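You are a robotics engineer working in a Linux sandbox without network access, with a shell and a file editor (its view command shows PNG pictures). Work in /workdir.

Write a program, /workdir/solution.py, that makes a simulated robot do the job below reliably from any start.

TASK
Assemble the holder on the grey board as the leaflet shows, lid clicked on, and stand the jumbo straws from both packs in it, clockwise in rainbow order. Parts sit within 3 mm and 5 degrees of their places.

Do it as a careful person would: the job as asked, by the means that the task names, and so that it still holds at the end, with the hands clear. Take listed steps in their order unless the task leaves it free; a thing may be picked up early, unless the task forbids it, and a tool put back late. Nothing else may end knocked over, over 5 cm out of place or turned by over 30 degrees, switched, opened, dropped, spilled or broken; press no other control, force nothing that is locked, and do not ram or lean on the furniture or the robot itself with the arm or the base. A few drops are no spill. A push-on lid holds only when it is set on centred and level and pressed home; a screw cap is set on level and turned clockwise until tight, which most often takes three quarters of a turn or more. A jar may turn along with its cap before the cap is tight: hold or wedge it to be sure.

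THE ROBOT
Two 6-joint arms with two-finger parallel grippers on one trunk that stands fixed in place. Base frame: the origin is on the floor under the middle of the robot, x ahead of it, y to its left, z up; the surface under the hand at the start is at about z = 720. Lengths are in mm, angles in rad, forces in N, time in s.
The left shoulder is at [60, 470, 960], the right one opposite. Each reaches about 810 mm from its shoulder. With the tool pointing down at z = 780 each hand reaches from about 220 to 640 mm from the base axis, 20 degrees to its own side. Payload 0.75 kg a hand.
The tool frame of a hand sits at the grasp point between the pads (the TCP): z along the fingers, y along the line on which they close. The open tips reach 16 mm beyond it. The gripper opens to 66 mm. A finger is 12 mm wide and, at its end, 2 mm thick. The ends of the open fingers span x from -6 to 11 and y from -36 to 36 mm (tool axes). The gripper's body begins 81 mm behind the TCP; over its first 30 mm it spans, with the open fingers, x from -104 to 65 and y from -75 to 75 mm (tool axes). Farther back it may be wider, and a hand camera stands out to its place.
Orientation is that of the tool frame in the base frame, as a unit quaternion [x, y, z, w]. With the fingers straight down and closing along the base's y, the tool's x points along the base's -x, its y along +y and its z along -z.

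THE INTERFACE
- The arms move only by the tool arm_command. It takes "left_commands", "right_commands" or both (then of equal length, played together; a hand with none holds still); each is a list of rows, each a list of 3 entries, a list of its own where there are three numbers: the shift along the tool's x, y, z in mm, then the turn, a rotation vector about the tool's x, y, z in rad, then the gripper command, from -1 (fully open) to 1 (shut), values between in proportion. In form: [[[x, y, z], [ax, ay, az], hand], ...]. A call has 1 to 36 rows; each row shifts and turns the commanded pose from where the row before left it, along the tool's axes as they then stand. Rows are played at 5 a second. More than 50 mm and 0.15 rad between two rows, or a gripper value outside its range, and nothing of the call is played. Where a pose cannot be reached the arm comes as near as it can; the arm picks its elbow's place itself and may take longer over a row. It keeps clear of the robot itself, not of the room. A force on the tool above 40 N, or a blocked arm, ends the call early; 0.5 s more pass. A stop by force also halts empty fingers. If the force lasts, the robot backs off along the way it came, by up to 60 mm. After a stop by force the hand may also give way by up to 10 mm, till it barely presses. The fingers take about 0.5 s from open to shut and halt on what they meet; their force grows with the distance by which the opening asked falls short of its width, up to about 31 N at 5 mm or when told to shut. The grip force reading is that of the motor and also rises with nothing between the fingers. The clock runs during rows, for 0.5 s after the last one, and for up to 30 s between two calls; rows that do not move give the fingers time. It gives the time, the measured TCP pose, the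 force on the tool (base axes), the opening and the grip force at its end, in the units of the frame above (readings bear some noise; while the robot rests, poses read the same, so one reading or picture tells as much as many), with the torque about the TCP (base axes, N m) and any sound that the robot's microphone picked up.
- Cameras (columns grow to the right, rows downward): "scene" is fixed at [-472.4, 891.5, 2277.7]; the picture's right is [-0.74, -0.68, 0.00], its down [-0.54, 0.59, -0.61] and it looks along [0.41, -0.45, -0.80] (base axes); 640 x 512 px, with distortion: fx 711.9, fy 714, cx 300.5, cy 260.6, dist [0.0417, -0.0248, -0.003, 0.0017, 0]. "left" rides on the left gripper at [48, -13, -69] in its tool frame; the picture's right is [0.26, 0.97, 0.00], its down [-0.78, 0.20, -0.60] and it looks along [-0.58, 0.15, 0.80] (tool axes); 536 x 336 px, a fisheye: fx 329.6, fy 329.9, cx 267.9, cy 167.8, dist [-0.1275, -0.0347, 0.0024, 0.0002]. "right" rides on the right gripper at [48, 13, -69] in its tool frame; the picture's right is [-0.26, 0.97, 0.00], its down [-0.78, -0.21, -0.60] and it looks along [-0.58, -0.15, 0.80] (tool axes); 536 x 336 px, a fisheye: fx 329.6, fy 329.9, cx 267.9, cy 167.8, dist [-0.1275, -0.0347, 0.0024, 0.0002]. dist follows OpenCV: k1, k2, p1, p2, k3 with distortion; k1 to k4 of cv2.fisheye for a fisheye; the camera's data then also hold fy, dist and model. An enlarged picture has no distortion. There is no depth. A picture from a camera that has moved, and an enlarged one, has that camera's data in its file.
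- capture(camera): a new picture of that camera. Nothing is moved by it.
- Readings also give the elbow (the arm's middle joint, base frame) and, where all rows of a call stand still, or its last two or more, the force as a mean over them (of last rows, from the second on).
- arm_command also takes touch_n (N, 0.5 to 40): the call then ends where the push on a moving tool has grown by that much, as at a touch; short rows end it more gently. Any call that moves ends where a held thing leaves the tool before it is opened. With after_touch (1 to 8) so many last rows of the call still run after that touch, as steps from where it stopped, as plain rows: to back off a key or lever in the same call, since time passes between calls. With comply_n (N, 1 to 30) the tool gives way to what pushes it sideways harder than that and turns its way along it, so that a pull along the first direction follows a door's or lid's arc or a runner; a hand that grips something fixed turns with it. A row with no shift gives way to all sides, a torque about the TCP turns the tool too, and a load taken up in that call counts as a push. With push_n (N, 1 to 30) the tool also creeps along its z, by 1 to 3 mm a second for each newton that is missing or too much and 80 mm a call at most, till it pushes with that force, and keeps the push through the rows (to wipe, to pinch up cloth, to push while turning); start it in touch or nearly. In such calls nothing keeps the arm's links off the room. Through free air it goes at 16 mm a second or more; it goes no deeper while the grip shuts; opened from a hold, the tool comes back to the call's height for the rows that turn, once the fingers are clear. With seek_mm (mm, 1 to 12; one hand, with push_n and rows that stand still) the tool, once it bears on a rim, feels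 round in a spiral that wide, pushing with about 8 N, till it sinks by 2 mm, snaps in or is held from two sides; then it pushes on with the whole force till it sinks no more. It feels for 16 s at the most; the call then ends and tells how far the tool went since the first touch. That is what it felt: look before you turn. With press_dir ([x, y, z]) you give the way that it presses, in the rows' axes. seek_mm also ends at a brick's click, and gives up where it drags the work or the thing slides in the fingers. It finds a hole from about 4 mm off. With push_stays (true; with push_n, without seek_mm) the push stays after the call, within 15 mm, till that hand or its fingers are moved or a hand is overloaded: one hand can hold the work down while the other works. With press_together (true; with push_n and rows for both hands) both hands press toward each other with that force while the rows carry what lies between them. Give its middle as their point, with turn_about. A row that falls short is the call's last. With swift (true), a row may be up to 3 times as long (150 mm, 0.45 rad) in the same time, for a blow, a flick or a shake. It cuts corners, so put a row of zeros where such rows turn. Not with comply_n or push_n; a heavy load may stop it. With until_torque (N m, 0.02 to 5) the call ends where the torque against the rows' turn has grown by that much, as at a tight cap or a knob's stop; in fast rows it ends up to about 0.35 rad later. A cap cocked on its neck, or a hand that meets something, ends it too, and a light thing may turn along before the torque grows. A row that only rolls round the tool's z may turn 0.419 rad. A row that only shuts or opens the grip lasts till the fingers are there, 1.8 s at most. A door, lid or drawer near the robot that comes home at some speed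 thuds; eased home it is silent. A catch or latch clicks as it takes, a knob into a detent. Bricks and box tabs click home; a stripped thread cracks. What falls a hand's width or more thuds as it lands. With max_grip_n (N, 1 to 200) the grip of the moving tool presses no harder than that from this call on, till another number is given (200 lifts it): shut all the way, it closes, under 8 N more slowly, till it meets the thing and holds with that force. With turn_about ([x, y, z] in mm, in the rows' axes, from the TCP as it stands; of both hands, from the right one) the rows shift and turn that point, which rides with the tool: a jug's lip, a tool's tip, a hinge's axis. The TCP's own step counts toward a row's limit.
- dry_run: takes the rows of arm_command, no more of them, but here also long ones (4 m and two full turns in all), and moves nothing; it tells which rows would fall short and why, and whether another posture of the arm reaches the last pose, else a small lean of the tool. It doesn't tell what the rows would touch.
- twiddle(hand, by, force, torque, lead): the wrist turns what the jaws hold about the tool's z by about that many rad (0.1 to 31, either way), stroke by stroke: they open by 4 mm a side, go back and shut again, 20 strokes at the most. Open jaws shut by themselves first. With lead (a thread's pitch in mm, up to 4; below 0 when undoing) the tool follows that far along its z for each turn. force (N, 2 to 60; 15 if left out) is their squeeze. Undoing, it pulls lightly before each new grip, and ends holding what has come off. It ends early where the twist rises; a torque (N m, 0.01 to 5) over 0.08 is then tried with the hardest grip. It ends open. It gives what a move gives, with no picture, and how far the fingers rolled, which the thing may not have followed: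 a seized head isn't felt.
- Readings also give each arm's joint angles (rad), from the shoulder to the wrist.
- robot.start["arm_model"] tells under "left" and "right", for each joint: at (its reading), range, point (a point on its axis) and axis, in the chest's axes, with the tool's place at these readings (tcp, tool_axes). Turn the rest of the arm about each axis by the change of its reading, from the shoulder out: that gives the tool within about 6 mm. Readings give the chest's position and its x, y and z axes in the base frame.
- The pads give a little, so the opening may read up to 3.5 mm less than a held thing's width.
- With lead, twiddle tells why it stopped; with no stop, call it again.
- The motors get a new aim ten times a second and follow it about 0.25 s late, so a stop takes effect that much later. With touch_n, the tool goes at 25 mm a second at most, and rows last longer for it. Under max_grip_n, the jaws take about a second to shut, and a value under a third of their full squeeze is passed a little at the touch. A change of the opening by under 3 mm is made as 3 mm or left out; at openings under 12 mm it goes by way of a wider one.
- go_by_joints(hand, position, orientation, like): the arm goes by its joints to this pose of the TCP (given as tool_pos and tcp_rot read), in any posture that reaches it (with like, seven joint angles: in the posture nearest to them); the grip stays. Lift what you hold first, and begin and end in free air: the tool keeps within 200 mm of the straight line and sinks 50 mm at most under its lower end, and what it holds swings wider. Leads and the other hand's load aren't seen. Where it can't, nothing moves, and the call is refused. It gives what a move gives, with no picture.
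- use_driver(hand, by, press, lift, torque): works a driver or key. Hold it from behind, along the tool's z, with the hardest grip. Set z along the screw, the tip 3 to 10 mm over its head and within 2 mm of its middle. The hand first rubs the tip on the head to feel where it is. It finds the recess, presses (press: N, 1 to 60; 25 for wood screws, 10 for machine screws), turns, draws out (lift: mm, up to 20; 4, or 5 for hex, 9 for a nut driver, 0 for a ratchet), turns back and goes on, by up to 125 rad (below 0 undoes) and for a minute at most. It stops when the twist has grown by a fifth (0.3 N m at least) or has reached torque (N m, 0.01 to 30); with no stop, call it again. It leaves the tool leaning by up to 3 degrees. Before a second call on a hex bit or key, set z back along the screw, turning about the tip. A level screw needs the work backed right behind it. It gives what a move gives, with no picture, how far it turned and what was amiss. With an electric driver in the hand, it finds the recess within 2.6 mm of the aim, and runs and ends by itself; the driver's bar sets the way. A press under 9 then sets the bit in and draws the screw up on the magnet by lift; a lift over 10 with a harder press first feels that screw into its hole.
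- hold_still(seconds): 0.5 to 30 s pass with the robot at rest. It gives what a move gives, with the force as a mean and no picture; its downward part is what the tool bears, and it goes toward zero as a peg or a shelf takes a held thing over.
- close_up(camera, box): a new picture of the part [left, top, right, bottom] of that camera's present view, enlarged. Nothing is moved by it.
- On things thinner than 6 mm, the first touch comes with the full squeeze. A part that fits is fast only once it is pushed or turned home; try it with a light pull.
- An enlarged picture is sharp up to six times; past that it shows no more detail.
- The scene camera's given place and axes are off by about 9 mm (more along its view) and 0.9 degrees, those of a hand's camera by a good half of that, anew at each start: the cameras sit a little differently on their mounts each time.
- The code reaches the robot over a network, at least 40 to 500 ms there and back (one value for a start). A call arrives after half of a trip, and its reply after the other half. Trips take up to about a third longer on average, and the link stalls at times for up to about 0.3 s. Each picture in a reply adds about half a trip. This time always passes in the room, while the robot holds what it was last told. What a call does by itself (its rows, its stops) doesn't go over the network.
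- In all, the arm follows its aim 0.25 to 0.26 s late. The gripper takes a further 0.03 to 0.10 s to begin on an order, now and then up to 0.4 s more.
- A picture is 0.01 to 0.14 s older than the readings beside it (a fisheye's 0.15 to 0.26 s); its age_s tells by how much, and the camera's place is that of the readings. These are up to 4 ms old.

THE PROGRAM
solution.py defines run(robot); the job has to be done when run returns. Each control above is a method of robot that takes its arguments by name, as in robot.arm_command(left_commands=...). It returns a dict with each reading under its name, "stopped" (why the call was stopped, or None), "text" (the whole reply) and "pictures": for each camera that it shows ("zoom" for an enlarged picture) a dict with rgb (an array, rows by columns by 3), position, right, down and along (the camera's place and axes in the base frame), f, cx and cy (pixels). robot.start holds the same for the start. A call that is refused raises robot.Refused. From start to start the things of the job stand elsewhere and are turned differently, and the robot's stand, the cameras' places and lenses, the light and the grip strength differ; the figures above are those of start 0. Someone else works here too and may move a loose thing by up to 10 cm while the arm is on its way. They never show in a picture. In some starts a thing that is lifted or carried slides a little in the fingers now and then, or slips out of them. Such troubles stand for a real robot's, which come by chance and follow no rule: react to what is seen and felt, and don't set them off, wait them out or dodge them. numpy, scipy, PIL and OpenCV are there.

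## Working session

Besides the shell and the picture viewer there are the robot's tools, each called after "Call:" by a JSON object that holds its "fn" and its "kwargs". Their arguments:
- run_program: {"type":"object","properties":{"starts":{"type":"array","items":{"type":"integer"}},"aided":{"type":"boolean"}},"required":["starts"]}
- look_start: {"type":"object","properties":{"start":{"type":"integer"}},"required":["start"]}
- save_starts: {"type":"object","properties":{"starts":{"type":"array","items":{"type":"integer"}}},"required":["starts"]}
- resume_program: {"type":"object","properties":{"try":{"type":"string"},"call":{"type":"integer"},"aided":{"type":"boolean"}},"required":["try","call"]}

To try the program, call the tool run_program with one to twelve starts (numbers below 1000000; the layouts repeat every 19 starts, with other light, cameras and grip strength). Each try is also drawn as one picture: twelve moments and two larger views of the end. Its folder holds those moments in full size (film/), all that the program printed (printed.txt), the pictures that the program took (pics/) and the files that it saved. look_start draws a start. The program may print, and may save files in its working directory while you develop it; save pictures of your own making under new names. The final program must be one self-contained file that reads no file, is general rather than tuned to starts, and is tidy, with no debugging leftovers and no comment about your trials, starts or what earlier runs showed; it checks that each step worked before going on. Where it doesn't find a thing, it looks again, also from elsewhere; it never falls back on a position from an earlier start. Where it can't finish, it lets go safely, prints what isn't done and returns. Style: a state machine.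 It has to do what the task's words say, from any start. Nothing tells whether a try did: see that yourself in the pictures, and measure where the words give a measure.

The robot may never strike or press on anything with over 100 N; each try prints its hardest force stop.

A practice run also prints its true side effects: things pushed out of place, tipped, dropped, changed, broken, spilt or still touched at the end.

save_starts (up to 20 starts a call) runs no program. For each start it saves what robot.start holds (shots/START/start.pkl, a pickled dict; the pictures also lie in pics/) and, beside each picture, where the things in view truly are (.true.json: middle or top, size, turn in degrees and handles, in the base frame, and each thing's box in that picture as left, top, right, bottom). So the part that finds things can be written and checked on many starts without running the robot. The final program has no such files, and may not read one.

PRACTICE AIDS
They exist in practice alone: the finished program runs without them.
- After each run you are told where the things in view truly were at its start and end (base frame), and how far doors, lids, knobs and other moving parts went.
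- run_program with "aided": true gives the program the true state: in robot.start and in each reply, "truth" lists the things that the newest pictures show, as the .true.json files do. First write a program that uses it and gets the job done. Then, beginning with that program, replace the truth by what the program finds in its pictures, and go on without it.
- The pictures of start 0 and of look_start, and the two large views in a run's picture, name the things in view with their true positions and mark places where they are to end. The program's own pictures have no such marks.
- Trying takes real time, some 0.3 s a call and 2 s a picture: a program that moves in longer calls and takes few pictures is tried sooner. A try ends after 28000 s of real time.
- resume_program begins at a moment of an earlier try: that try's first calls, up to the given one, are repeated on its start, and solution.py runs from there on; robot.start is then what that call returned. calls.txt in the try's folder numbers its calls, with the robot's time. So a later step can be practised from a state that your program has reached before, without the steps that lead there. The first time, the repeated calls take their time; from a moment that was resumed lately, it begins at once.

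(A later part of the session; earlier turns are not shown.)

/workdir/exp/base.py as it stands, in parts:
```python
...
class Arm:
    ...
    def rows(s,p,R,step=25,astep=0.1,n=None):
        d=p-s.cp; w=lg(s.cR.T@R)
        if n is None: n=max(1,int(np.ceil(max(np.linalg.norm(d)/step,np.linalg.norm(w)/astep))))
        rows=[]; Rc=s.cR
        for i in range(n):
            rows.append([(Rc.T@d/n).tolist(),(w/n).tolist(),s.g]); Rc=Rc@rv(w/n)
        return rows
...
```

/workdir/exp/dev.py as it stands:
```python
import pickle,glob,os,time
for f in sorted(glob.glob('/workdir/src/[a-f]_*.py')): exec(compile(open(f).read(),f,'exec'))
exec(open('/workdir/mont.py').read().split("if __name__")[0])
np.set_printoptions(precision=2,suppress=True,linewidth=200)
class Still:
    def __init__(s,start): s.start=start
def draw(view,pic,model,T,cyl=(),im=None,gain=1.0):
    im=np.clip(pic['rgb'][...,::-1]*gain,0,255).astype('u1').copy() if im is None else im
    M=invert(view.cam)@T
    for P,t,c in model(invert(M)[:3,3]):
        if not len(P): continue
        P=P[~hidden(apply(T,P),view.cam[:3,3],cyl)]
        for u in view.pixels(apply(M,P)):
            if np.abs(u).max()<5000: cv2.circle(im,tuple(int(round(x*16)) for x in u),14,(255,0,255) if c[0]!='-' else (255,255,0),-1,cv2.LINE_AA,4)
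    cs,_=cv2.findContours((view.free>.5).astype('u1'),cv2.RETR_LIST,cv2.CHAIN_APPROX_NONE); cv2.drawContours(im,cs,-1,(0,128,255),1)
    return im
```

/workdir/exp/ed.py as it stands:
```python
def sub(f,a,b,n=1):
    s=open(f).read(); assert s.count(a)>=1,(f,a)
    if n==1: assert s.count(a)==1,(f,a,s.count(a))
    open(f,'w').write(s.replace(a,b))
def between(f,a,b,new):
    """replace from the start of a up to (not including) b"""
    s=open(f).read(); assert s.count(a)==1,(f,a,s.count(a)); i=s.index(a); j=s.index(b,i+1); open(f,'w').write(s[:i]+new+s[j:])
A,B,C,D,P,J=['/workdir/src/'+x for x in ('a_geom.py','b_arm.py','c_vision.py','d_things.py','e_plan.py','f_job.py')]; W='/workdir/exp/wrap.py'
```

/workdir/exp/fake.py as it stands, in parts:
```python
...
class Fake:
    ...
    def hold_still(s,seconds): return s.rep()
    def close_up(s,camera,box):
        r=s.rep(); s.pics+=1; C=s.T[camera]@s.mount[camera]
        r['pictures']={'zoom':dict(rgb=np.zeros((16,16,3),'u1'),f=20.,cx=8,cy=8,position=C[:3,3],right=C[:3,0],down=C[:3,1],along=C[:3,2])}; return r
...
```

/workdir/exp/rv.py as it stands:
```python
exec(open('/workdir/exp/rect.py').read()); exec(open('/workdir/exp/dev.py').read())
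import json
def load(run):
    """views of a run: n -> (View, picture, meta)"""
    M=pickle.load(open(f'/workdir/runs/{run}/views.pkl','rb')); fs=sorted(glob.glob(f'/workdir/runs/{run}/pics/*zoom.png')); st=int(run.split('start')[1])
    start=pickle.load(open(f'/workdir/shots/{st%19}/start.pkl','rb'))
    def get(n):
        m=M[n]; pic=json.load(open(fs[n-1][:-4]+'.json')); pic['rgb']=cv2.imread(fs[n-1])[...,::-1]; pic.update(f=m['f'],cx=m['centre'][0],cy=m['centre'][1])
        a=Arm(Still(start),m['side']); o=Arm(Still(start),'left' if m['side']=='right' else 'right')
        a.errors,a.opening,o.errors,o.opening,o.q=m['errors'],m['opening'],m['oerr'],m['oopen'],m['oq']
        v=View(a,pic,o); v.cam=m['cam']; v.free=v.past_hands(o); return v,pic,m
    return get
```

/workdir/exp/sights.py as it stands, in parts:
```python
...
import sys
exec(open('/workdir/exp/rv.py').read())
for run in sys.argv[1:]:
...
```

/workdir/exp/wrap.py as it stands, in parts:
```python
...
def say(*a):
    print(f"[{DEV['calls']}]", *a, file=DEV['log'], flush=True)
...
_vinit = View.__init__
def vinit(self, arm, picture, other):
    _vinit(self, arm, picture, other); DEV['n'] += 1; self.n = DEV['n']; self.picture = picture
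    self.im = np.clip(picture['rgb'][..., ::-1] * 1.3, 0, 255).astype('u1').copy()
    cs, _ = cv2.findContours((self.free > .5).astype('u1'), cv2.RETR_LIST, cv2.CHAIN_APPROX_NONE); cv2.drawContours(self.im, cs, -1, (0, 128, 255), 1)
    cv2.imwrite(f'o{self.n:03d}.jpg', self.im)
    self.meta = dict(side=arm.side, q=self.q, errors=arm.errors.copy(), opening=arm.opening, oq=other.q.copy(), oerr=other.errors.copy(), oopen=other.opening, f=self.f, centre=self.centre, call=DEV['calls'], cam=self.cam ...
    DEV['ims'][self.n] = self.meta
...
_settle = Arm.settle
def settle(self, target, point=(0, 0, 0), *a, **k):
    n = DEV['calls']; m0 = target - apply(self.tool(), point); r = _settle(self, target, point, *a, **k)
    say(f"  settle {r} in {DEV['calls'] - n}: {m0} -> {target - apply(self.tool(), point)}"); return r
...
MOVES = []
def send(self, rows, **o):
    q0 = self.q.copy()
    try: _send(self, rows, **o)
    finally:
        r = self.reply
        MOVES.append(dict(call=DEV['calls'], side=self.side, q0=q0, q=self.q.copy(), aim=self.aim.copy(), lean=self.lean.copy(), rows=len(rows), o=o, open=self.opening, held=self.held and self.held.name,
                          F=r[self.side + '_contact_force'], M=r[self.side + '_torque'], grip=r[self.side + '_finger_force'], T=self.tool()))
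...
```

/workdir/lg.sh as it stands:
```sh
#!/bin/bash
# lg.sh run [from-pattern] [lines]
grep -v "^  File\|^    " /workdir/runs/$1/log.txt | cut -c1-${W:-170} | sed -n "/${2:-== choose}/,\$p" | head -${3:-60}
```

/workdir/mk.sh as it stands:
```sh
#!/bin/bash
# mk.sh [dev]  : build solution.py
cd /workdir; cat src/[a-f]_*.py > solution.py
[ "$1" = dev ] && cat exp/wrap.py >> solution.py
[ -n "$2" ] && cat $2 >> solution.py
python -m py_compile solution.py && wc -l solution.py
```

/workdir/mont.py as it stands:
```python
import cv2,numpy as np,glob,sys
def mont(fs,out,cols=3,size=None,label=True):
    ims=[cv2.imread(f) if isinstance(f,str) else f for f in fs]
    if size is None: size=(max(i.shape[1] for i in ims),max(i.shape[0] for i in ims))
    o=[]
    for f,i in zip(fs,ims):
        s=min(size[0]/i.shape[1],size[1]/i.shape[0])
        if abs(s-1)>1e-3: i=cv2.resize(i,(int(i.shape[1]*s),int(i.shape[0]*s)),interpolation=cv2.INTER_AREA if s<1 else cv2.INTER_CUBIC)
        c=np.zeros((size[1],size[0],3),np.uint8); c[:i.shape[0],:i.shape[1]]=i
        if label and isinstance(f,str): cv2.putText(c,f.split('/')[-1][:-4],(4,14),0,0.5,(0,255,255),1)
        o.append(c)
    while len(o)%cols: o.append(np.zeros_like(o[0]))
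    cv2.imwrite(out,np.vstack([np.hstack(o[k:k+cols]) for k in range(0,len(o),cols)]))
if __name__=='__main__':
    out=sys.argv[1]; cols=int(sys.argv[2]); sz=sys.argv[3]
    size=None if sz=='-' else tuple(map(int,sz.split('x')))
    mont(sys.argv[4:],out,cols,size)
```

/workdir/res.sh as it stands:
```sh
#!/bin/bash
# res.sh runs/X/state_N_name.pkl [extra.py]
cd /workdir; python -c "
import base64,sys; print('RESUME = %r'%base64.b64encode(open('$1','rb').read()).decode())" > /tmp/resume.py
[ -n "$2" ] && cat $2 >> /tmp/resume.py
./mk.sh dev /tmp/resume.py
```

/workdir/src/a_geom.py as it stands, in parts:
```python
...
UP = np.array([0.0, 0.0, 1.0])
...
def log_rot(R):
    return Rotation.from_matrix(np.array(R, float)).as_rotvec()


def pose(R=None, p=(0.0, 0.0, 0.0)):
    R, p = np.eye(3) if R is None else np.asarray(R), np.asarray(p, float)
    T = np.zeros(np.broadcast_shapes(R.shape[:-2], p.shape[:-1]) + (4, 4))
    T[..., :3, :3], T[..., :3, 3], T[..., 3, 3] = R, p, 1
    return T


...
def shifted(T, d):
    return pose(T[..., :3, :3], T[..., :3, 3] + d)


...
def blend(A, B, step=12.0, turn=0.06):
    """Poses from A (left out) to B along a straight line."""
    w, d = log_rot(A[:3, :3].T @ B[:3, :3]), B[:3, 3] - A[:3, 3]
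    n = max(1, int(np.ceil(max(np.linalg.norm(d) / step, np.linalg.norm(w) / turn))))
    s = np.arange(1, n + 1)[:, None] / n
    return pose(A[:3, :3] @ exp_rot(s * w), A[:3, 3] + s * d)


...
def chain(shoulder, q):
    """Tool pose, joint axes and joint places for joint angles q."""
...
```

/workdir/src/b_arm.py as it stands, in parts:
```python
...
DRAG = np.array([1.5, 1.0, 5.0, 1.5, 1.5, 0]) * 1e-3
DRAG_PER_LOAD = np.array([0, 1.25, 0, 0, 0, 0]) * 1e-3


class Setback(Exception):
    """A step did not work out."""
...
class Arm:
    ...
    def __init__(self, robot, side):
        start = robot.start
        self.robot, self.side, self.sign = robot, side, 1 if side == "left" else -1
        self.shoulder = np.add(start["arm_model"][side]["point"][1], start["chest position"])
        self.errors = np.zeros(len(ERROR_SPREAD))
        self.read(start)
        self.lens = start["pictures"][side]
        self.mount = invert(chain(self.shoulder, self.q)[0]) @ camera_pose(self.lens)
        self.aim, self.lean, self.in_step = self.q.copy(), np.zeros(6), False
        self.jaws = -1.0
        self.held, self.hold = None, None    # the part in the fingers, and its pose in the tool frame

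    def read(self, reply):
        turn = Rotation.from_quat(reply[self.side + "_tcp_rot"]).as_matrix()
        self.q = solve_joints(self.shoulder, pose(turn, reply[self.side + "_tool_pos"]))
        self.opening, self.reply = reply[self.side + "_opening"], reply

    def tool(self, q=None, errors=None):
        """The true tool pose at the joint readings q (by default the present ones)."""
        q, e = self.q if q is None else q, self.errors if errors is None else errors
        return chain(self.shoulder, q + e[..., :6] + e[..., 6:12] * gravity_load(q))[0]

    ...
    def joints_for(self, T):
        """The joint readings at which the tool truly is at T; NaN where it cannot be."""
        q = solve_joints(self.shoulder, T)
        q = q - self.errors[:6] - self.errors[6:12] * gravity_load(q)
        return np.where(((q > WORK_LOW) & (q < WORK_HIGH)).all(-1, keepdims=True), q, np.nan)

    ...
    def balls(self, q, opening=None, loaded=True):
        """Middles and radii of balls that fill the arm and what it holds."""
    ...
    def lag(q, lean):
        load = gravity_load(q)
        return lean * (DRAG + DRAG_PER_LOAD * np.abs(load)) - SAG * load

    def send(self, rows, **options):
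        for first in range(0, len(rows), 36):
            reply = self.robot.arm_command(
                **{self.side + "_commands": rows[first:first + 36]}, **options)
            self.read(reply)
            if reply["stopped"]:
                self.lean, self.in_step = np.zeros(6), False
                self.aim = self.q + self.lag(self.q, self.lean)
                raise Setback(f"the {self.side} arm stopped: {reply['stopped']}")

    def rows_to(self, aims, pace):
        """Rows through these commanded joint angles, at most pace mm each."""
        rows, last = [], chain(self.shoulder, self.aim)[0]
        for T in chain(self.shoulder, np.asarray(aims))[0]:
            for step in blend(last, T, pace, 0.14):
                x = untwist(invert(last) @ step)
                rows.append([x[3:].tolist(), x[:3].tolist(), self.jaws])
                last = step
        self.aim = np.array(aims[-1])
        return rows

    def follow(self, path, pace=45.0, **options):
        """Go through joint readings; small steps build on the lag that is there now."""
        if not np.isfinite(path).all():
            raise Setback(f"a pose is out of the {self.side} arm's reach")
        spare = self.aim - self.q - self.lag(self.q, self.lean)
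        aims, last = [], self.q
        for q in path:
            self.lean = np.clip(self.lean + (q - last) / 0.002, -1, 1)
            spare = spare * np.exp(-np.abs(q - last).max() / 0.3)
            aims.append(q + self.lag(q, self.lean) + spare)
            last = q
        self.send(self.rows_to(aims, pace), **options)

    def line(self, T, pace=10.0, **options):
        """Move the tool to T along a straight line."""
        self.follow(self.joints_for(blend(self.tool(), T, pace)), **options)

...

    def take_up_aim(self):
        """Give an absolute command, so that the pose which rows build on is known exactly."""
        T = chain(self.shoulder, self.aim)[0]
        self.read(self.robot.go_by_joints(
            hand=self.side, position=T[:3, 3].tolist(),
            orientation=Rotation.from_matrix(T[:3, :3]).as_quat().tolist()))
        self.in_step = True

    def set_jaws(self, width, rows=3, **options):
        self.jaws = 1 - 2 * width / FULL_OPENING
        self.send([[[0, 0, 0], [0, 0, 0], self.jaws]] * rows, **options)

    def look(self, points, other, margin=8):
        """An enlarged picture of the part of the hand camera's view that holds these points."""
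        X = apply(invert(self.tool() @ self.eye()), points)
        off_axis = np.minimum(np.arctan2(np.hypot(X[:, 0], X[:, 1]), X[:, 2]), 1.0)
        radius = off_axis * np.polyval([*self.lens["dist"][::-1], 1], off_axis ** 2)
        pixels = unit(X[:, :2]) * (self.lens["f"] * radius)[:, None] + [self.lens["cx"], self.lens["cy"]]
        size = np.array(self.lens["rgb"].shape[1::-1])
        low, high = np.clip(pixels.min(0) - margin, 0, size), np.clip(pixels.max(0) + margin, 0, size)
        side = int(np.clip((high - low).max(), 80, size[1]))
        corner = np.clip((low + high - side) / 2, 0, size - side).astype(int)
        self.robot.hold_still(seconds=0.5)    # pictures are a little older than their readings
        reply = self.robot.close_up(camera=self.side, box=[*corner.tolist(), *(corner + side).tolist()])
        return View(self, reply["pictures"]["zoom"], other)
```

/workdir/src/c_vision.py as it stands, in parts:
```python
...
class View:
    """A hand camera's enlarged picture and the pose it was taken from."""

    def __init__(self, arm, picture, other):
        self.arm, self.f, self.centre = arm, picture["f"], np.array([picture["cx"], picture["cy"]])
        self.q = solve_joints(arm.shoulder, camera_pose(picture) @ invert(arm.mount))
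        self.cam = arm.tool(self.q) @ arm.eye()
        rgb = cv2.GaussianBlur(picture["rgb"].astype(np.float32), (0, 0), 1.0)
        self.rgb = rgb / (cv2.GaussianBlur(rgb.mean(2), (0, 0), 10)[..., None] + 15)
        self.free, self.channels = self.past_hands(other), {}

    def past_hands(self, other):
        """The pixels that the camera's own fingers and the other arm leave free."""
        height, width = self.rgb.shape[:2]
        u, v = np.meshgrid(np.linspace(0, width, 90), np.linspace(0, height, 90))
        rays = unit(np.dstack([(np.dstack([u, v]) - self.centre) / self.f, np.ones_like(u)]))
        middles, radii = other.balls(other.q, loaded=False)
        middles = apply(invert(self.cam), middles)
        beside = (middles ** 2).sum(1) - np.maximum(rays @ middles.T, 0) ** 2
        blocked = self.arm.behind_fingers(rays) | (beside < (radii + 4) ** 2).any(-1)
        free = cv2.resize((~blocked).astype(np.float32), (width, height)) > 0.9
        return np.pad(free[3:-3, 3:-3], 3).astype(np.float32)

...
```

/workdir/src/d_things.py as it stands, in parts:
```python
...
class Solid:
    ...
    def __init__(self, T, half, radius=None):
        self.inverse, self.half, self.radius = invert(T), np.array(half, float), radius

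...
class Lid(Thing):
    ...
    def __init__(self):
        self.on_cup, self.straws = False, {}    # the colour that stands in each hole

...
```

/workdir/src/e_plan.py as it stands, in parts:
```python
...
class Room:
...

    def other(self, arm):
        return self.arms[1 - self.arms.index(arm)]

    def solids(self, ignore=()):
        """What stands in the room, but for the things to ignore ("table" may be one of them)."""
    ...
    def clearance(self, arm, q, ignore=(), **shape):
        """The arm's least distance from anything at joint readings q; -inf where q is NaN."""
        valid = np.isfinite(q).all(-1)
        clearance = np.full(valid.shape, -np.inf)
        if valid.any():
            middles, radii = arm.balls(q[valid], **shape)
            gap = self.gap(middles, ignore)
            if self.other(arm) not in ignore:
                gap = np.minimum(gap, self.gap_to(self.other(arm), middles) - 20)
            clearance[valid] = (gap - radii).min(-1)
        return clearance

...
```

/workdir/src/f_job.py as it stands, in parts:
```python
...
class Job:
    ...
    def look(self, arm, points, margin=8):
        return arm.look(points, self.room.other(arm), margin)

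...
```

```bash
cd /workdir; cat > /tmp/a.py <<'E'
exec(open('/workdir/exp/dev.py').read())
np.set_printoptions(precision=1)
M=pickle.load(open('/workdir/runs/016_start7/moves.pkl','rb'))
for x in M:
    if 178<=x['call']<=199:
        T,ax,pl=chain(np.zeros(3),x['q']); tau=((np.cross(T[:3,3]-pl,x['F'])/1000+x['M'])*ax).sum(-1)
        tz=(np.cross(T[:3,3]-pl,[0,0,1.])/1000*ax).sum(-1)
        print(x['call'],'e',(x['aim']-x['q'])*1e3,'tau',np.round(-tau,2),'F',np.array(x['F']),x['T'][:3,3],np.degrees(log_rot(x['T'][:3,:3]@M[8]['T'][:3,:3].T)))
np.set_printoptions(precision=3); print(tz)
E
python /tmp/a.py | cut -c1-200; grep -n "heard" runs/016_start7/log.txt | head; grep "fit/stand_straw\|settle False" runs/016_start7/log.txt | cut -c1-120
```

```text
178 e [  2.9 -15.   -7.1  -6.2  -8.3   7.2] tau [ 0.5 -1.3 -2.8  0.  -2.  -0. ] F [-7.7  8.4 -0.8] [466.1 -32.2 876.5] [-0.3 -0.1 -0. ]
179 e [  3.2 -12.9 -14.2  -5.7  -0.7   5.7] tau [ 0.6 -1.6 -2.9  0.  -2.   0. ] F [-7.4  7.8 -1.4] [466.5 -32.6 878.4] [-0.4 -0.2 -0.1]
180 e [  3.4 -12.7 -14.   -6.8   9.7   6.5] tau [ 0.1  1.6  2.2  0.1  1.3 -0. ] F [ 4.2 -5.4  1.7] [466.6 -32.7 871.8] [-0.5 -0.4  0. ]
181 e [  3.9 -14.3  -5.4 -11.2  -4.4  10.6] tau [ 0.6 -1.7 -3.   0.  -2.   0. ] F [-7.9  8.2 -1.3] [466.2 -31.9 868.6] [0. 0. 0.]
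182 e [  2.8 -13.3   0.6  -4.   -5.6   6.5] tau [ 0.   1.4  0.2  0.  -0.4  0. ] F [-2.1  2.5  2.7] [467.  -33.8 867.2] [-0.8 -0.2 -0.1]
183 e [ 1.6 -8.8  1.8  1.5 -0.6  4.9] tau [0.9 4.4 2.2 0.5 0.3 0. ] F [-2.2  0.6  6.8] [467.4 -33.9 866.9] [-0.9 -0.5 -0.1]
184 e [ 1.3 -3.8  2.7  3.7  6.9  3.6] tau [-0.2  6.   4.4  0.4  1.6  0.1] F [ 3.5 -3.7  8.5] [467.3 -33.9 866.9] [-0.9 -0.5 -0.1]
185 e [ 2.5  3.8 -0.4  0.  10.6 10.8] tau [0.1 4.8 2.1 0.3 0.1 0.1] F [-3.1  3.6  7.7] [466.7 -33.2 867. ] [-0.7 -0.5  0.2]
186 e [ 3.6  8.  -4.7 -1.4  6.7 10.8] tau [-0.5  4.2  0.9 -0.1 -0.8 -0. ] F [-5.2  7.6  7.3] [466.6 -33.3 867. ] [-0.6 -0.3 -0.1]
187 e [ 3.8 12.2  4.9  0.6  5.6  7.7] tau [0.2 7.4 4.7 0.5 1.2 0. ] F [ 1.4 -2.2 11.4] [467.  -33.7 866.8] [-0.7 -0.5 -0.2]
188 e [ 4.1 15.1  8.4  1.8  9.7  4.7] tau [0.3 8.8 3.9 0.5 0.  0.1] F [-5.   5.5 14.3] [467.5 -34.  866.5] [-0.8 -0.6 -0.2]
189 e [ 4.7 17.5 10.9  2.4 14.3  5. ] tau [0.8 8.8 4.7 0.5 0.8 0. ] F [-3.2  1.9 13.6] [467.1 -33.9 865.5] [-0.8 -0.5 -0.1]
190 e [ 5.  19.3 18.1  2.9 11.   5.6] tau [ 0.  12.   7.7  0.5  2.1 -0.1] F [ 2.5 -3.  18.2] [467.1 -33.9 865.4] [-0.7 -0.4 -0.1]
191 e [ 5.3 22.1 22.3  3.3  8.4  6.1] tau [ 0.2 12.6  8.1  0.5  2.2 -0. ] F [ 2.3 -3.3 19.1] [467.2 -33.9 865.4] [-0.8 -0.5 -0.1]
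192 e [ 5.3 26.9 21.9  5.8 13.6  4.5] tau [ 0.6 13.5  8.1  0.6  2.  -0.1] F [-0.2 -1.1 20.4] [467.2 -33.9 865.2] [-0.9 -0.5 -0.1]
193 e [ 6.6 32.3 21.1  2.8 19.9  6.7] tau [ 0.4 13.3  7.5  0.6  1.6 -0. ] F [-2.   1.4 20.4] [467.  -33.7 865.3] [-0.7 -0.7 -0. ]
194 e [ 6.2 37.7 17.9  3.8 23.3  4.6] tau [ 0.7 12.7  7.2  0.6  1.6 -0.1] F [-2.1  0.7 19.3] [466.9 -33.5 865.1] [-0.9 -0.4 -0.1]
195 e [ 6.8 41.4 17.3  4.1 21.2  6.3] tau [ 0.8 13.9  7.4  0.8  1.2  0. ] F [-3.9  2.8 21.7] [466.8 -33.4 865.1] [-0.6 -0.5 -0.1]
197 e [ -0.3 -21.8  -7.7   0.6  -2.8   1.7] tau [ 0.  -1.  -1.5 -0.1 -0.9 -0. ] F [-3.4  4.2 -1. ] [466.6 -33.3 865.6] [-0.7 -0.4  0.1]
198 e [  4.  -38.7 -16.6  -0.4  -1.5  -2.2] tau [-0.1 -2.  -0.6 -0.1  0.4 -0. ] F [ 2.  -2.2 -3.6] [460.6 -25.4 911.7] [-0.3 -0.3 -0.3]
199 e [  3.6 -37.6 -12.1  -5.5  -3.1   6. ] tau [-0.2 -0.1  1.6  0.1  1.5  0. ] F [ 6.2 -7.1 -0.6] [462.  -25.3 913.9] [-0.4 -0.5  0.1]
[ 0.    -0.641 -0.385 -0.026 -0.085 -0.   ]
20:[189]   TEXT heard: snap
[239]   fit/stand_straw v[8] share 0.71 n 48 off [ 0.1  0.  -0.  -0.3 -1.2  0.5]
[248]   settle False in 8: [ 1.   2.4 -2. ] -> [-0.6  1.  -5. ]
[293]   fit/stand_straw v[14] share 0.83 n 5 off [-0.   0.   0.   0.3  0.1 -0. ]
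[302]   settle False in 8: [0.4 0.8 1.4] -> [ 0.5 -2.3 -0.4]
[345]   fit/stand_straw v[20] share 0.86 n 66 off [-0.1  0.  -0.   0.2  1.2  0.1]
[400]   fit/stand_straw v[26] share 0.76 n 47 off [-0.   0.1  0.   0.9 -0.9 -0. ]
[454]   fit/stand_straw v[32] share 0.95 n 36 off [ 0.3  0.1  0.  -0.3  0.8  0. ]
[463]   settle False in 8: [ 0.5 -1.6  3.9] -> [ 0.7 -2.   3.5]
[508]   fit/stand_straw v[38] share 0.97 n 63 off [ 0.2  0.2 -0.   0.8 -1.1  0.1]
[553]   fit/stand_straw v[44] share 0.67 n 2 off [-0.   0.   0.   0.2  0.2 -0. ]
[610]   fit/stand_straw v[50] share 0.82 n 58 off [-0.1  0.2  0.  -0.2 -1.2  0.1]
[619]   settle False in 8: [0.9 1.1 0.4] -> [ 0.2  2.2 -0.4]
[688]   fit/stand_straw v[61] share 0.88 n 42 off [ 0.1  0.3 -0.  -2.3  0.4  0.3]
[697]   settle False in 8: [-0.7  1.  -3.7] -> [ 0.8 -1.3  1.2]
[743]   fit/stand_straw v[67] share 0.90 n 70 off [-0.3 -0.1 -0.   1.1 -0.7 -0.1]
```

```bash
cd /workdir; cat > /tmp/a.py <<'E'
exec(open('/workdir/exp/dev.py').read())
np.set_printoptions(precision=1)
M=pickle.load(open('/workdir/runs/016_start7/moves.pkl','rb')); V=pickle.load(open('/workdir/runs/016_start7/views.pkl','rb'))
D=[]
for n,v in V.items():
    m=[x for x in M if x['side']==v['side'] and x['call']<=v['call']]
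    if m: D.append(np.r_[(v['q']-m[-1]['q'])*1e3, chain(np.zeros(3),v['q'])[0][:3,3]-chain(np.zeros(3),m[-1]['q'])[0][:3,3]])
D=np.array(D); print(D[:14]); print(D.std(0))
E
python /tmp/a.py | cut -c1-200; grep "track\|fuse\|fit/stand" runs/016_start7/log.txt | cut -c1-150 | sed -n 4,28p
```

```text
[[  1.3   3.6  -6.3   0.6   1.1   0.    0.8   1.4   0.5]
 [  2.   -0.9   0.3   2.4  -1.3   1.9  -0.3   1.2   0.8]
 [ -1.2  -5.5   9.8   2.6  -2.7  -0.5  -1.1   0.7   0.1]
 [ -1.   -4.6   7.8   9.3   0.3  -6.6  -0.8   1.1   0.5]
 [  0.6   0.4  -1.5  -0.1   2.2   0.9   0.1   0.3   0.2]
 [  2.3   1.5  -2.5   0.6  -2.9   3.3   0.5   1.3   0.4]
 [ -0.4   3.2  -6.8  -3.7   4.1   2.6   1.   -0.    0.5]
 [  0.3   4.6  -9.7  -4.1   4.    2.8   0.9   0.6   0.9]
 [  1.3   5.8 -10.6  -4.8   3.4   3.4   0.7   1.1   0.6]
 [  1.8   6.8 -11.3  -5.1   3.4   3.6   0.6   1.4   0.3]
 [  0.5  -1.1   1.2   0.9  -1.2   1.3  -0.3   0.3   0.2]
 [  1.2  -0.6  -1.3  -1.9  -1.3  -0.7   0.6  -0.1   1. ]
 [  2.4  -0.    4.5  -2.3   2.2   5.9   0.1   1.3  -1.1]
 [  2.3   1.3   1.4  -3.1   0.5   5.9   0.9   1.1  -0.7]]
[1.3 3.4 5.7 3.3 2.8 2.7 0.8 0.7 0.8]
[229]   v6 right track red straw of t: ok share 1.00 n 124 at [ 540.7  -32.8 1080.1] off [ 2.3 -2.5 -0.   5.8  5.  -3.4] 0.1s
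[232]   v7 right track red straw of t: ok share 1.00 n 123 at [ 541.9  -40.7 1078.6] off [ 1.8  0.4 -0.  -2.1  6.3 -1.8] 0.1s
[232]   fit/fuse v[6, 7] share 1.00 n 247 off [-0.  -0.  -0.  -0.  -0.  -0.2]
[239]   fit/stand_straw v[8] share 0.71 n 48 off [ 0.1  0.  -0.  -0.3 -1.2  0.5]
[285]   v12 left track red straw of t: ok share 0.95 n 89 at [ 526.4  -73.9 1071.1] off [ 1.5 -4.8  0.  -1.1  0.5  5.9] 0.1s
[288]   v13 left track red straw of t: ok share 0.97 n 118 at [ 527.6  -67.  1068.1] off [ 4.5 -2.3  0.1 -2.2  7.3  8.9] 0.1s
[288]   fit/fuse v[12, 13] share 0.95 n 204 off [ 0.  -0.   0.   0.6  0.2  0.6]
[293]   fit/stand_straw v[14] share 0.83 n 5 off [-0.   0.   0.   0.3  0.1 -0. ]
[338]   v18 right track orange straw o: ok share 0.98 n 123 at [ 499.5  -96.3 1064.9] off [-1.7 -0.1  0.   2.2 -2.6 11.4] 0.1s
[341]   v19 right track orange straw o: ok share 0.95 n 110 at [ 504.3  -99.2 1068.7] off [-0.1  2.4  0.  -3.4 -2.7  7.7] 0.1s
[341]   fit/fuse v[18, 19] share 0.98 n 233 off [-0.   0.   0.  -0.1  0.   0.4]
[345]   fit/stand_straw v[20] share 0.86 n 66 off [-0.1  0.  -0.   0.2  1.2  0.1]
[392]   v24 left track orange straw o: ok share 1.00 n 124 at [ 467.  -105.  1073.1] off [ 1.   1.5  0.  -0.5 -0.8  5.8] 0.1s
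[395]   v25 left track orange straw o: ok share 1.00 n 94 at [ 467.4 -100.  1071.3] off [-1.9  4.   0.  -5.3 -2.2  7.6] 0.1s
[395]   fit/fuse v[24, 25] share 1.00 n 214 off [ 0.   0.  -0.   0.1  0.   0.3]
[400]   fit/stand_straw v[26] share 0.76 n 47 off [-0.   0.1  0.   0.9 -0.9 -0. ]
[441]   v30 right track yellow straw o: ok share 0.96 n 118 at [ 439.   -86.3 1075.9] off [ 2.6  0.5  0.  -2.3  7.8  1.3] 0.1s
[445]   v31 right track yellow straw o: ok share 1.00 n 110 at [ 440.3  -97.8 1071.8] off [-0.3  2.2  0.  -5.6 -3.2  5.4] 0.1s
[445]   fit/fuse v[30, 31] share 0.93 n 214 off [-0.   0.  -0.   0.1 -0.1 -0.9]
[454]   fit/stand_straw v[32] share 0.95 n 36 off [ 0.3  0.1  0.  -0.3  0.8  0. ]
[500]   v36 left track yellow straw o: ok share 1.00 n 118 at [ 410.9  -71.6 1075.4] off [ 0.1 -0.6 -0.   2.7 -1.7  4.5] 0.1s
[503]   v37 left track yellow straw o: ok share 1.00 n 111 at [ 413.2  -59.9 1071.1] off [-3.3  4.1 -0.  -9.  -4.   8.8] 0.1s
[503]   fit/fuse v[36, 37] share 1.00 n 224 off [-0.  -0.1  0.   0.3 -0.2  0.4]
[508]   fit/stand_straw v[38] share 0.97 n 63 off [ 0.2  0.2 -0.   0.8 -1.1  0.1]
[545]   v42 right track green straw of: ok share 0.73 n 90 at [ 401.   -36.4 1066.9] off [-0.4  3.7  0.  -2.9 -1.1 12.8] 0.1s
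```

```bash
cd /workdir; cat > /tmp/x.py <<'E'
def on_resume(job, name):
    arm = job.right; rng = np.random.default_rng(1); T0 = arm.tool(); rb = job.robot
    def show(tag, q0):
        say(tag, 'dq', (arm.q - q0) * 1e3, 'e', (arm.aim - arm.q) * 1e3, 'dp', (arm.tool() - arm.tool(q0))[:3, 3])
    for i, d in enumerate([(0, -40, 40), (0, 0, -10), (2, 0, 0), (-2, 1, 0), (0, 0, 3), (20, 0, 20), (0, 1, 0), (0, 0, -20)]):
        q0 = arm.q.copy(); arm.line(shifted(arm.tool(), d)); show(f'move {d}', q0)
        for k in range(4):
            q0 = arm.q.copy()
            if i % 2: arm.read(rb.hold_still(seconds=0.5 if k < 3 else 3)); show('   hold', q0)
            else: arm.send([[[0, 0, 0], [0, 0, 0], arm.jaws]] * (1 if k < 3 else 12)); show('   rows', q0)
    arm = job.arm; C = np.array([3.7, 3.7, 3.7, 12, 12, 12]) * 1e-3
    arm.line(shifted(arm.tool(), (job.cup.height + 15 - (arm.tool() @ arm.hold)[2, 3]) * UP), 2.0)
    T0 = arm.tool()
    for k in range(10):
        T, axes, places = chain(arm.shoulder, arm.q)
        torque = (np.cross(T[:3, 3] - places, -4e-3 * UP) * axes).sum(-1)
        arm.send(arm.rows_to([arm.aim + C * torque], 2.5))
        say('press', 4 * k + 4, (arm.tool() @ arm.hold)[:3, 3] - job.cup.T[:3, 3], np.degrees(log_rot(arm.tool()[:3, :3] @ T0[:3, :3].T)), np.array(arm.reply['left_contact_force']), (arm.aim - arm.q) * 1e3, [k for k in arm.reply if 'left' not in k and 'right' not in k], arm.reply.get('heard'))
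    raise SystemError('done')
E
ls runs/016_start7/*press*; ./res.sh runs/016_start7/state_0179_press_lid.pkl /tmp/x.py
```

```text
runs/016_start7/state_0179_press_lid.pkl
1643 solution.py
```

Call:
{"fn": "resume_program", "kwargs": {"try": "016_start7", "call": 179}}

```text
start 7: the program ran to its end; ended at 450 s after 50 calls; force stops 1, the hardest at 41 N; side effects: sh lid is still touched; picture: runs/017_start7/film.png
truly, at the start (base frame, mm): straw holder middle [470.0, -40.0, 778.0], turned -92.0 degrees; drain insert middle [465.0, -175.0, 770.0], turned -92.0 degrees; jumbo straw middle [425.0, 308.0, 737.0], turned 88.0 degrees; jumbo straw middle [453.0, 308.0, 737.0], turned 88.0 degrees; jumbo straw middle [481.0, 307.0, 737.0], turned 88.0 degrees; jumbo straw middle [509.0, 306.0, 737.0], turned 88.0 degrees; jumbo straw middle [537.0, 305.0, 737.0], turned 88.0 degrees; jumbo straw middle [565.0, 305.0, 737.0], turned 88.0 degrees; jumbo straw middle [417.0, -418.0, 737.0], turned -87.0 degrees; jumbo straw middle [445.0, -417.0, 737.0], turned -87.0 degrees; jumbo straw middle [473.0, -416.0, 737.0], turned -87.0 degrees; jumbo straw middle [501.0, -415.0, 737.0], turned -87.0 degrees; jumbo straw middle [529.0, -413.0, 737.0], turned -87.0 degrees; jumbo straw middle [557.0, -412.0, 737.0], turned -87.0 degrees; holder lid middle [474.0, 97.0, 746.0], turned -92.0 degrees; parts board middle [470.0, -40.0, 723.0], turned -92.0 degrees
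truly, at the end (base frame, mm): straw holder middle [467.0, -40.0, 778.0], turned -92.0 degrees; drain insert middle [468.0, -39.0, 775.0], turned -91.0 degrees; jumbo straw middle [425.0, 308.0, 737.0], turned 88.0 degrees; jumbo straw middle [453.0, 308.0, 737.0], turned 88.0 degrees; jumbo straw middle [481.0, 307.0, 737.0], turned 88.0 degrees; jumbo straw middle [509.0, 306.0, 737.0], turned 88.0 degrees; jumbo straw middle [537.0, 305.0, 737.0], turned 88.0 degrees; jumbo straw middle [565.0, 305.0, 737.0], turned 88.0 degrees; jumbo straw middle [417.0, -418.0, 737.0], turned -87.0 degrees; jumbo straw middle [445.0, -417.0, 737.0], turned -87.0 degrees; jumbo straw middle [473.0, -416.0, 737.0], turned -87.0 degrees; jumbo straw middle [501.0, -415.0, 737.0], turned -87.0 degrees; jumbo straw middle [529.0, -413.0, 737.0], turned -87.0 degrees; jumbo straw middle [557.0, -412.0, 737.0], turned -87.0 degrees; holder lid middle [467.0, -40.0, 844.0], turned -92.0 degrees; parts board middle [470.0, -40.0, 723.0], turned -92.0 degrees
tion.py", line 265, in send
    raise Setback(f"the {self.side} arm stopped: {reply['stopped']}")
<run_path>.Setback: the left arm stopped: stopped in row 3 (left hand): the force on the tool passed its limit at 41 N (the readings are from after the stop); the commanded pose is now the measured one

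calls 229 pictures 0 time 453
```

```bash
cd /workdir; W=210 ./lg.sh 017_start7 "move" 60
```

```text
[180] move (0, -40, 40) dq [-72.  -89.5  34.9 -25.2  82.7  33.2] e [  0.8 -38.7  -4.5  -0.1  -0.8   9. ] dp [  0.7 -40.2  40.2]
[181]    rows dq [-0.1 -1.   1.6  0.1 -0.1 -0.6] e [  0.9 -37.7  -6.   -0.1  -0.7   9.5] dp [-0.2 -0.1  0.1]
[182]    rows dq [ 0.  -0.5  0.7  0.  -0.1 -0.1] e [  0.9 -37.2  -6.7  -0.2  -0.6   9.7] dp [-0.1 -0.   0.1]
[183]    rows dq [-0.1 -0.7  0.7 -0.   0.1 -0. ] e [  1.  -36.4  -7.4  -0.1  -0.8   9.7] dp [-0.1 -0.1  0.2]
[184]    rows dq [ 0.1 -2.   1.6 -0.   0.   0.4] e [  0.9 -34.5  -9.   -0.1  -0.8   9.3] dp [-0.3 -0.   0.6]
[185] move (0, 0, -10) dq [  0.2  14.6   8.    3.1  -5.7 -20.5] e [ 0.6 -7.9 -5.8  4.3 -4.6  6.5] dp [  0.    0.1 -10.3]
[186]    hold dq [-0.1  1.9 -0.8  0.   0.2  1.6] e [ 0.6 -9.7 -5.1  4.2 -4.8  4.9] dp [ 0.1  0.  -0.8]
[187]    hold dq [-0.1 -0.9  2.6  0.  -2.1  0.4] e [ 0.7 -8.8 -7.7  4.2 -2.7  4.5] dp [ 0.  -0.1 -0.4]
[188]    hold dq [-0.3 -0.5  2.1  0.2 -0.2 -1.6] e [ 1.  -8.3 -9.8  4.  -2.5  6.1] dp [-0.2 -0.2 -0.3]
[189]    hold dq [-0.   1.5 -0.   0.1  0.1  1.3] e [ 1.  -9.8 -9.7  3.9 -2.5  4.8] dp [ 0.   0.  -0.8]
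[190] move (2, 0, 0) dq [  0.2   5.7 -14.9  -3.8   0.6   6.9] e [ -0.1  -7.5 -19.8   5.4   1.9   4.6] dp [2.  0.3 0.6]
[191]    rows dq [-0.1  0.7 -1.6 -0.2  0.4  0.9] e [  0.   -8.1 -18.1   5.6   1.5   3.7] dp [0.2 0.  0.1]
[192]    rows dq [-0.   0.3 -0.9 -0.1  0.2  0.6] e [  0.   -8.4 -17.3   5.7   1.3   3.1] dp [0.1 0.  0.1]
[193]    rows dq [0. 0. 0. 0. 0. 0.] e [  0.   -8.4 -17.3   5.7   1.3   3.1] dp [0. 0. 0.]
[194]    rows dq [-0.1  0.7 -1.6 -0.2  0.4  0.9] e [  0.1  -9.1 -15.6   5.9   0.9   2.2] dp [0.2 0.  0.1]
[195] move (-2, 1, 0) dq [-0.2 -6.5  7.6  0.4  1.4 -3.3] e [  4.6 -38.4   1.    8.5  -6.7  -0.3] dp [-1.4 -0.3  1.5]
[196]    hold dq [ 0.  -0.7  0.6 -0.  -0.   0.1] e [  4.6 -37.7   0.4   8.5  -6.7  -0.4] dp [-0.1 -0.   0.2]
[197]    hold dq [ 0.  -0.7  0.6 -0.  -0.   0.1] e [  4.5 -37.1  -0.2   8.5  -6.7  -0.6] dp [-0.1 -0.   0.2]
[198]    hold dq [-0.   0.  -1.1 -0.2  0.4  1. ] e [  4.6 -37.1   0.9   8.7  -7.1  -1.6] dp [0.1 0.  0.3]
[199]    hold dq [ 0.3 -1.8  1.7  0.  -0.2  0.2] e [  4.3 -35.3  -0.8   8.6  -6.9  -1.8] dp [-0.3  0.1  0.5]
[200] move (0, 0, 3) dq [-0.1 -3.8  0.6 -0.4  0.6  0.4] e [  4.3 -35.4 -12.1   7.   -3.7   4.6] dp [-0.2 -0.1  1.9]
[201]    rows dq [ 0.6 -3.6  3.5  1.6 -2.9  0.4] e [  3.7 -31.8 -15.6   5.4  -0.8   4.2] dp [-0.1  0.3  1.1]
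[202]    rows dq [ 0.  -0.4 -0.3 -0.1  0.2  0.7] e [  3.7 -31.4 -15.3   5.5  -1.    3.5] dp [-0.   0.   0.3]
[203]    rows dq [-0.2  0.7 -2.4  0.7  0.9 -1.9] e [  4.  -32.1 -12.9   4.8  -1.9   5.4] dp [ 0.3 -0.   0.5]
[204]    rows dq [ 0.4 -0.4 -2.  -1.   1.3  1. ] e [  3.6 -31.8 -10.9   5.7  -3.2   4.4] dp [-0.1  0.2  0.7]
[205] move (20, 0, 20) dq [  -7.7   62.5 -179.1  -17.4   43.1  118.6] e [  1.    0.2 -31.8   1.6   3.5   7.4] dp [18.5 -0.7 17.8]
[206]    hold dq [-0.   3.4 -7.7 -1.7  4.   3.8] e [  1.1  -3.2 -24.2   3.3  -0.4   3.6] dp [0.2 0.  0.2]
[207]    hold dq [-0.  -0.   0.   0.1 -0.5 -2.7] e [  1.1  -3.2 -24.2   3.3   0.    6.3] dp [ 0.1 -0.   0. ]
[208]    hold dq [-0.2  0.3 -0.9 -0.1  0.4  0.5] e [  1.3  -3.5 -23.3   3.4  -0.3   5.8] dp [ 0.1 -0.1  0.1]
[209]    hold dq [ 0.3  1.8 -3.1 -0.1  0.2  1.3] e [  1.   -5.3 -20.2   3.5  -0.5   4.4] dp [ 0.3  0.2 -0.1]
[210] move (0, 1, 0) dq [-0.1 -0.8  3.   1.4 -2.7  0.8] e [  4.2  -3.6 -25.    2.4  -0.2   5. ] dp [ 0.2 -0.  -0.3]
[211]    rows dq [ 0.1  0.6 -2.9 -0.3  0.6  2.2] e [  4.   -4.2 -22.1   2.6  -0.9   2.8] dp [0.2 0.1 0.5]
[212]    rows dq [-0.   0.5 -1.  -0.1  0.2  0.4] e [  4.1  -4.7 -21.2   2.7  -1.    2.4] dp [0.1 0.  0. ]
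[213]    rows dq [ 0.1  0.5 -1.3 -0.1  0.1  0.8] e [  3.9  -5.2 -19.9   2.8  -1.2   1.6] dp [0.1 0.1 0.1]
[214]    rows dq [ 0.4  2.8 -5.9 -1.4  2.7  0.1] e [  3.6  -8.  -14.    4.2  -3.9   1.5] dp [0.1 0.2 0. ]
[215] move (0, 0, -20) dq [  0.1  14.7  29.9   0.9 -12.4 -44.3] e [ 2.9 -2.3 -4.6 13.  -7.8 -1.4] dp [ -1.   -0.4 -18. ]
[216]    hold dq [ 0.1 -0.5  2.4  0.3 -0.7 -1.8] e [ 2.9 -1.8 -6.9 12.7 -7.1  0.3] dp [-0.2 -0.  -0.4]
[217]    hold dq [ 0.2 -1.5  4.1 -0.  -2.6 -0.3] e [  2.7  -0.3 -11.1  12.7  -4.5   0.6] dp [-0.1  0.  -0.5]
[218]    hold dq [-0.5  3.  -3.3  1.7  3.3  0.7] e [ 3.2 -3.3 -7.8 11.  -7.8 -0. ] dp [-0.  -0.1 -0.3]
[219]    hold dq [ 0.4  1.9 -0.5 -1.4  0.1  0.7] e [ 2.9 -5.2 -7.3 12.5 -8.  -0.7] dp [-0.1  0.1 -1.2]
[221] press 4 [ 0.6 -0.9 16.9] [-0.1  0.1 -0. ] [-4.1  3.3  5.2] [ 2.3  1.7 -3.1 -2.   9.5  4.1] ['stopped', 'text', 'time', 'chest position', 'chest axes', 'pictures'] None
[222] press 8 [ 0.4 -0.6 16.6] [ 0.2  0.2 -0.1] [-2.2  1.9 12. ] [ 2.5  8.5  8.6 -2.5  5.7  5.3] ['stopped', 'text', 'time', 'chest position', 'chest axes', 'pictures'] None
[223] press 12 [ 0.5 -0.6 16.4] [-0.   0.2 -0. ] [ 4.5 -4.7 16.6] [ 2.  20.   8.8  1.4 16.1  3.6] ['stopped', 'text', 'time', 'chest position', 'chest axes', 'pictures'] None
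[224]   TEXT heard: snap
[224] press 16 [ 0.3 -0.5 15.5] [0.  0.3 0. ] [-1.4 -0.3 16.5] [ 1.9 27.7 15.8  2.9 18.7  4.5] ['stopped', 'text', 'time', 'chest position', 'chest axes', 'heard', 'pictures'] snap
[225] press 20 [ 0.4 -0.6 15.2] [0.2 0.3 0. ] [ 4.5 -5.6 22.8] [ 2.5 34.3 27.   1.7 18.   6.8] ['stopped', 'text', 'time', 'chest position', 'chest axes', 'pictures'] None
[226] press 24 [-0.1 -0.1 14.8] [ 0.3  0.4 -0.1] [-0.9  1.2 24.2] [ 2.2 44.9 30.   4.4 21.4  4. ] ['stopped', 'text', 'time', 'chest position', 'chest axes', 'pictures'] None
[227] press 28 [-0.  -0.3 14.5] [ 0.1  0.4 -0.1] [ 4.2 -4.8 31.8] [ 1.7 55.5 32.   8.  30.4  2. ] ['stopped', 'text', 'time', 'chest position', 'chest axes', 'pictures'] None
[228] press 32 [-0.3  0.  14.3] [ 0.1  0.5 -0.1] [ 1.2 -1.1 33.7] [ 0.8 65.5 36.3 12.9 33.8 -0.5] ['stopped', 'text', 'time', 'chest position', 'chest axes', 'pictures'] None
[229]   STOP arm_command stopped in row 3 (left hand): the force on the tool passed its limit at 41 N (the readings are from after the stop); the commanded pose is now the measured one
[229]   SETBACK the left arm stopped: stopped in row 3 (left hand): the force on the tool passed its limit at 41 N (the readings are from after the stop); the commanded pose is now the measured one
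[229] Traceback (most recent call last):
<run_path>.Setback: the left arm stopped: stopped in row 3 (left hand): the force on the tool passed its limit at 41 N (the readings are from after the stop); the commanded pose is now the measured one
```

```bash
cd /workdir; git init -q 2>/dev/null; cp -r src /tmp/src_016; python - <<'E'
exec(open('/workdir/exp/ed.py').read())
# ---------------- arm
sub(B,'''DRAG_PER_LOAD = np.array([0, 1.25, 0, 0, 0, 0]) * 1e-3
''','''DRAG_PER_LOAD = np.array([0, 1.25, 0, 0, 0, 0]) * 1e-3
SOFTNESS = np.array([3.7, 3.7, 3.7, 12, 12, 12]) * 1e-3    # rad per N m that a joint presses with
''')
sub(B,'''        self.aim, self.lean, self.in_step = self.q.copy(), np.zeros(6), False
        self.jaws = -1.0
''','''        # The commanded joint angles, the side to which friction holds each joint back,
        # and what the joints trailed by beyond that.
        self.aim, self.lean, self.spare = self.q.copy(), np.zeros(6), np.zeros(6)
        self.other, self.jaws = None, -1.0
''')
sub(B,'''        self.opening, self.reply = reply[self.side + "_opening"], reply
''','''        self.opening = reply[self.side + "_opening"]

    def call(self, control, **arguments):
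        """Use a control of the robot. Both arms are read anew, since their joints creep."""
        self.reply = getattr(self.robot, control)(**arguments)
        self.read(self.reply)
        self.other.read(self.reply)
        return self.reply
''')
between(B,'    def send(self','    def rows_to','''    def send(self, rows, **options):
        for first in range(0, len(rows), 36):
            stopped = self.call("arm_command", **{self.side + "_commands": rows[first:first + 36]},
                                **options)["stopped"]
            if stopped:
                self.take_up_aim()
                raise Setback(f"the {self.side} arm {stopped}")

''')
between(B,'    def follow(self','    def settle','''    def follow(self, path):
        """Go through joint readings; small steps build on the lag that the last move left."""
        if not np.isfinite(path).all():
            raise Setback(f"a pose is out of the {self.side} arm's reach")
        aims, last = [], self.q
        for q in path:
            self.lean = np.clip(self.lean + (q - last) / 0.002, -1, 1)
            self.spare = self.spare * np.exp(-np.abs(q - last).max() / 0.3)
            aims.append(q + self.lag(q, self.lean) + self.spare)
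            last = q
        self.send(self.rows_to(aims, 45.0))
        self.spare = self.aim - self.q - self.lag(self.q, self.lean)

    def line(self, T, pace=10.0):
        """Move the tool to T along a straight line, by pace mm a row."""
        self.follow(self.joints_for(blend(self.tool(), T, pace)))

    def press(self, newtons):
        """Press down by so much more, and no harder to any side."""
        T, axes, places = chain(self.shoulder, self.q)
        torques = (np.cross(T[:3, 3] - places, -1e-3 * newtons * UP) * axes).sum(-1)
        self.send(self.rows_to([self.aim + SOFTNESS * torques], 3.0))

''')
between(B,'    def take_up_aim','    def set_jaws','''    def take_up_aim(self):
        """Aim at where the arm is by an absolute command, so that rows build on a known pose."""
        self.lean, self.spare = np.zeros(6), np.zeros(6)
        self.aim = self.q + self.lag(self.q, self.lean)
        T = chain(self.shoulder, self.aim)[0]
        self.call("go_by_joints", hand=self.side, position=T[:3, 3].tolist(),
                  orientation=Rotation.from_matrix(T[:3, :3]).as_quat().tolist())

''')
sub(B,'def look(self, points, other, margin=8):','def look(self, points, margin=8):')
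sub(B,'''        self.robot.hold_still(seconds=0.5)    # pictures are a little older than their readings
        reply = self.robot.close_up(camera=self.side, box=[*corner.tolist(), *(corner + side).tolist()])
        return View(self, reply["pictures"]["zoom"], other)''','''        self.call("hold_still", seconds=0.8)    # pictures are a little older than their readings
        reply = self.robot.close_up(camera=self.side, box=[*corner.tolist(), *(corner + side).tolist()])
        return View(self, reply["pictures"]["zoom"])''')
# ---------------- vision
sub(C,'def __init__(self, arm, picture, other):','def __init__(self, arm, picture):')
sub(C,'self.past_hands(other), {}','self.past_hands(), {}')
sub(C,'def past_hands(self, other):','def past_hands(self):')
sub(C,'other.balls(other.q, loaded=False)','self.arm.other.balls(self.arm.other.q, loaded=False)')
sub(W,'''def vinit(self, arm, picture, other):
    _vinit(self, arm, picture, other);''','''def vinit(self, arm, picture):
    other = arm.other; _vinit(self, arm, picture);''')
sub(W,'''        r = self.reply
''','''        r = self.reply
''')
sub('/workdir/exp/rv.py',"v=View(a,pic,o); v.cam=m['cam']; v.free=v.past_hands(o)","a.other=o; v=View(a,pic); v.cam=m['cam']; v.free=v.past_hands()")
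# ---------------- room
sub(P,'''    def other(self, arm):
        return self.arms[1 - self.arms.index(arm)]

''','')
sub(P,'self.other(arm)','arm.other',3)
E
sed -n 1,400p src/d_things.py | grep -n "standing\|STRAW_TOP"
```

```text
8:STRAW_TOP = BOARD + 11 + STRAW_LENGTH    # when it stands on the insert in the cup
130:    def standing(self):
132:        return [(pose(p=self.hole(k)), 8.0, STRAW_TOP - self.height) for k in self.straws]
152:            drum(T, radius, 0, length) for T, radius, length in self.standing()]
```

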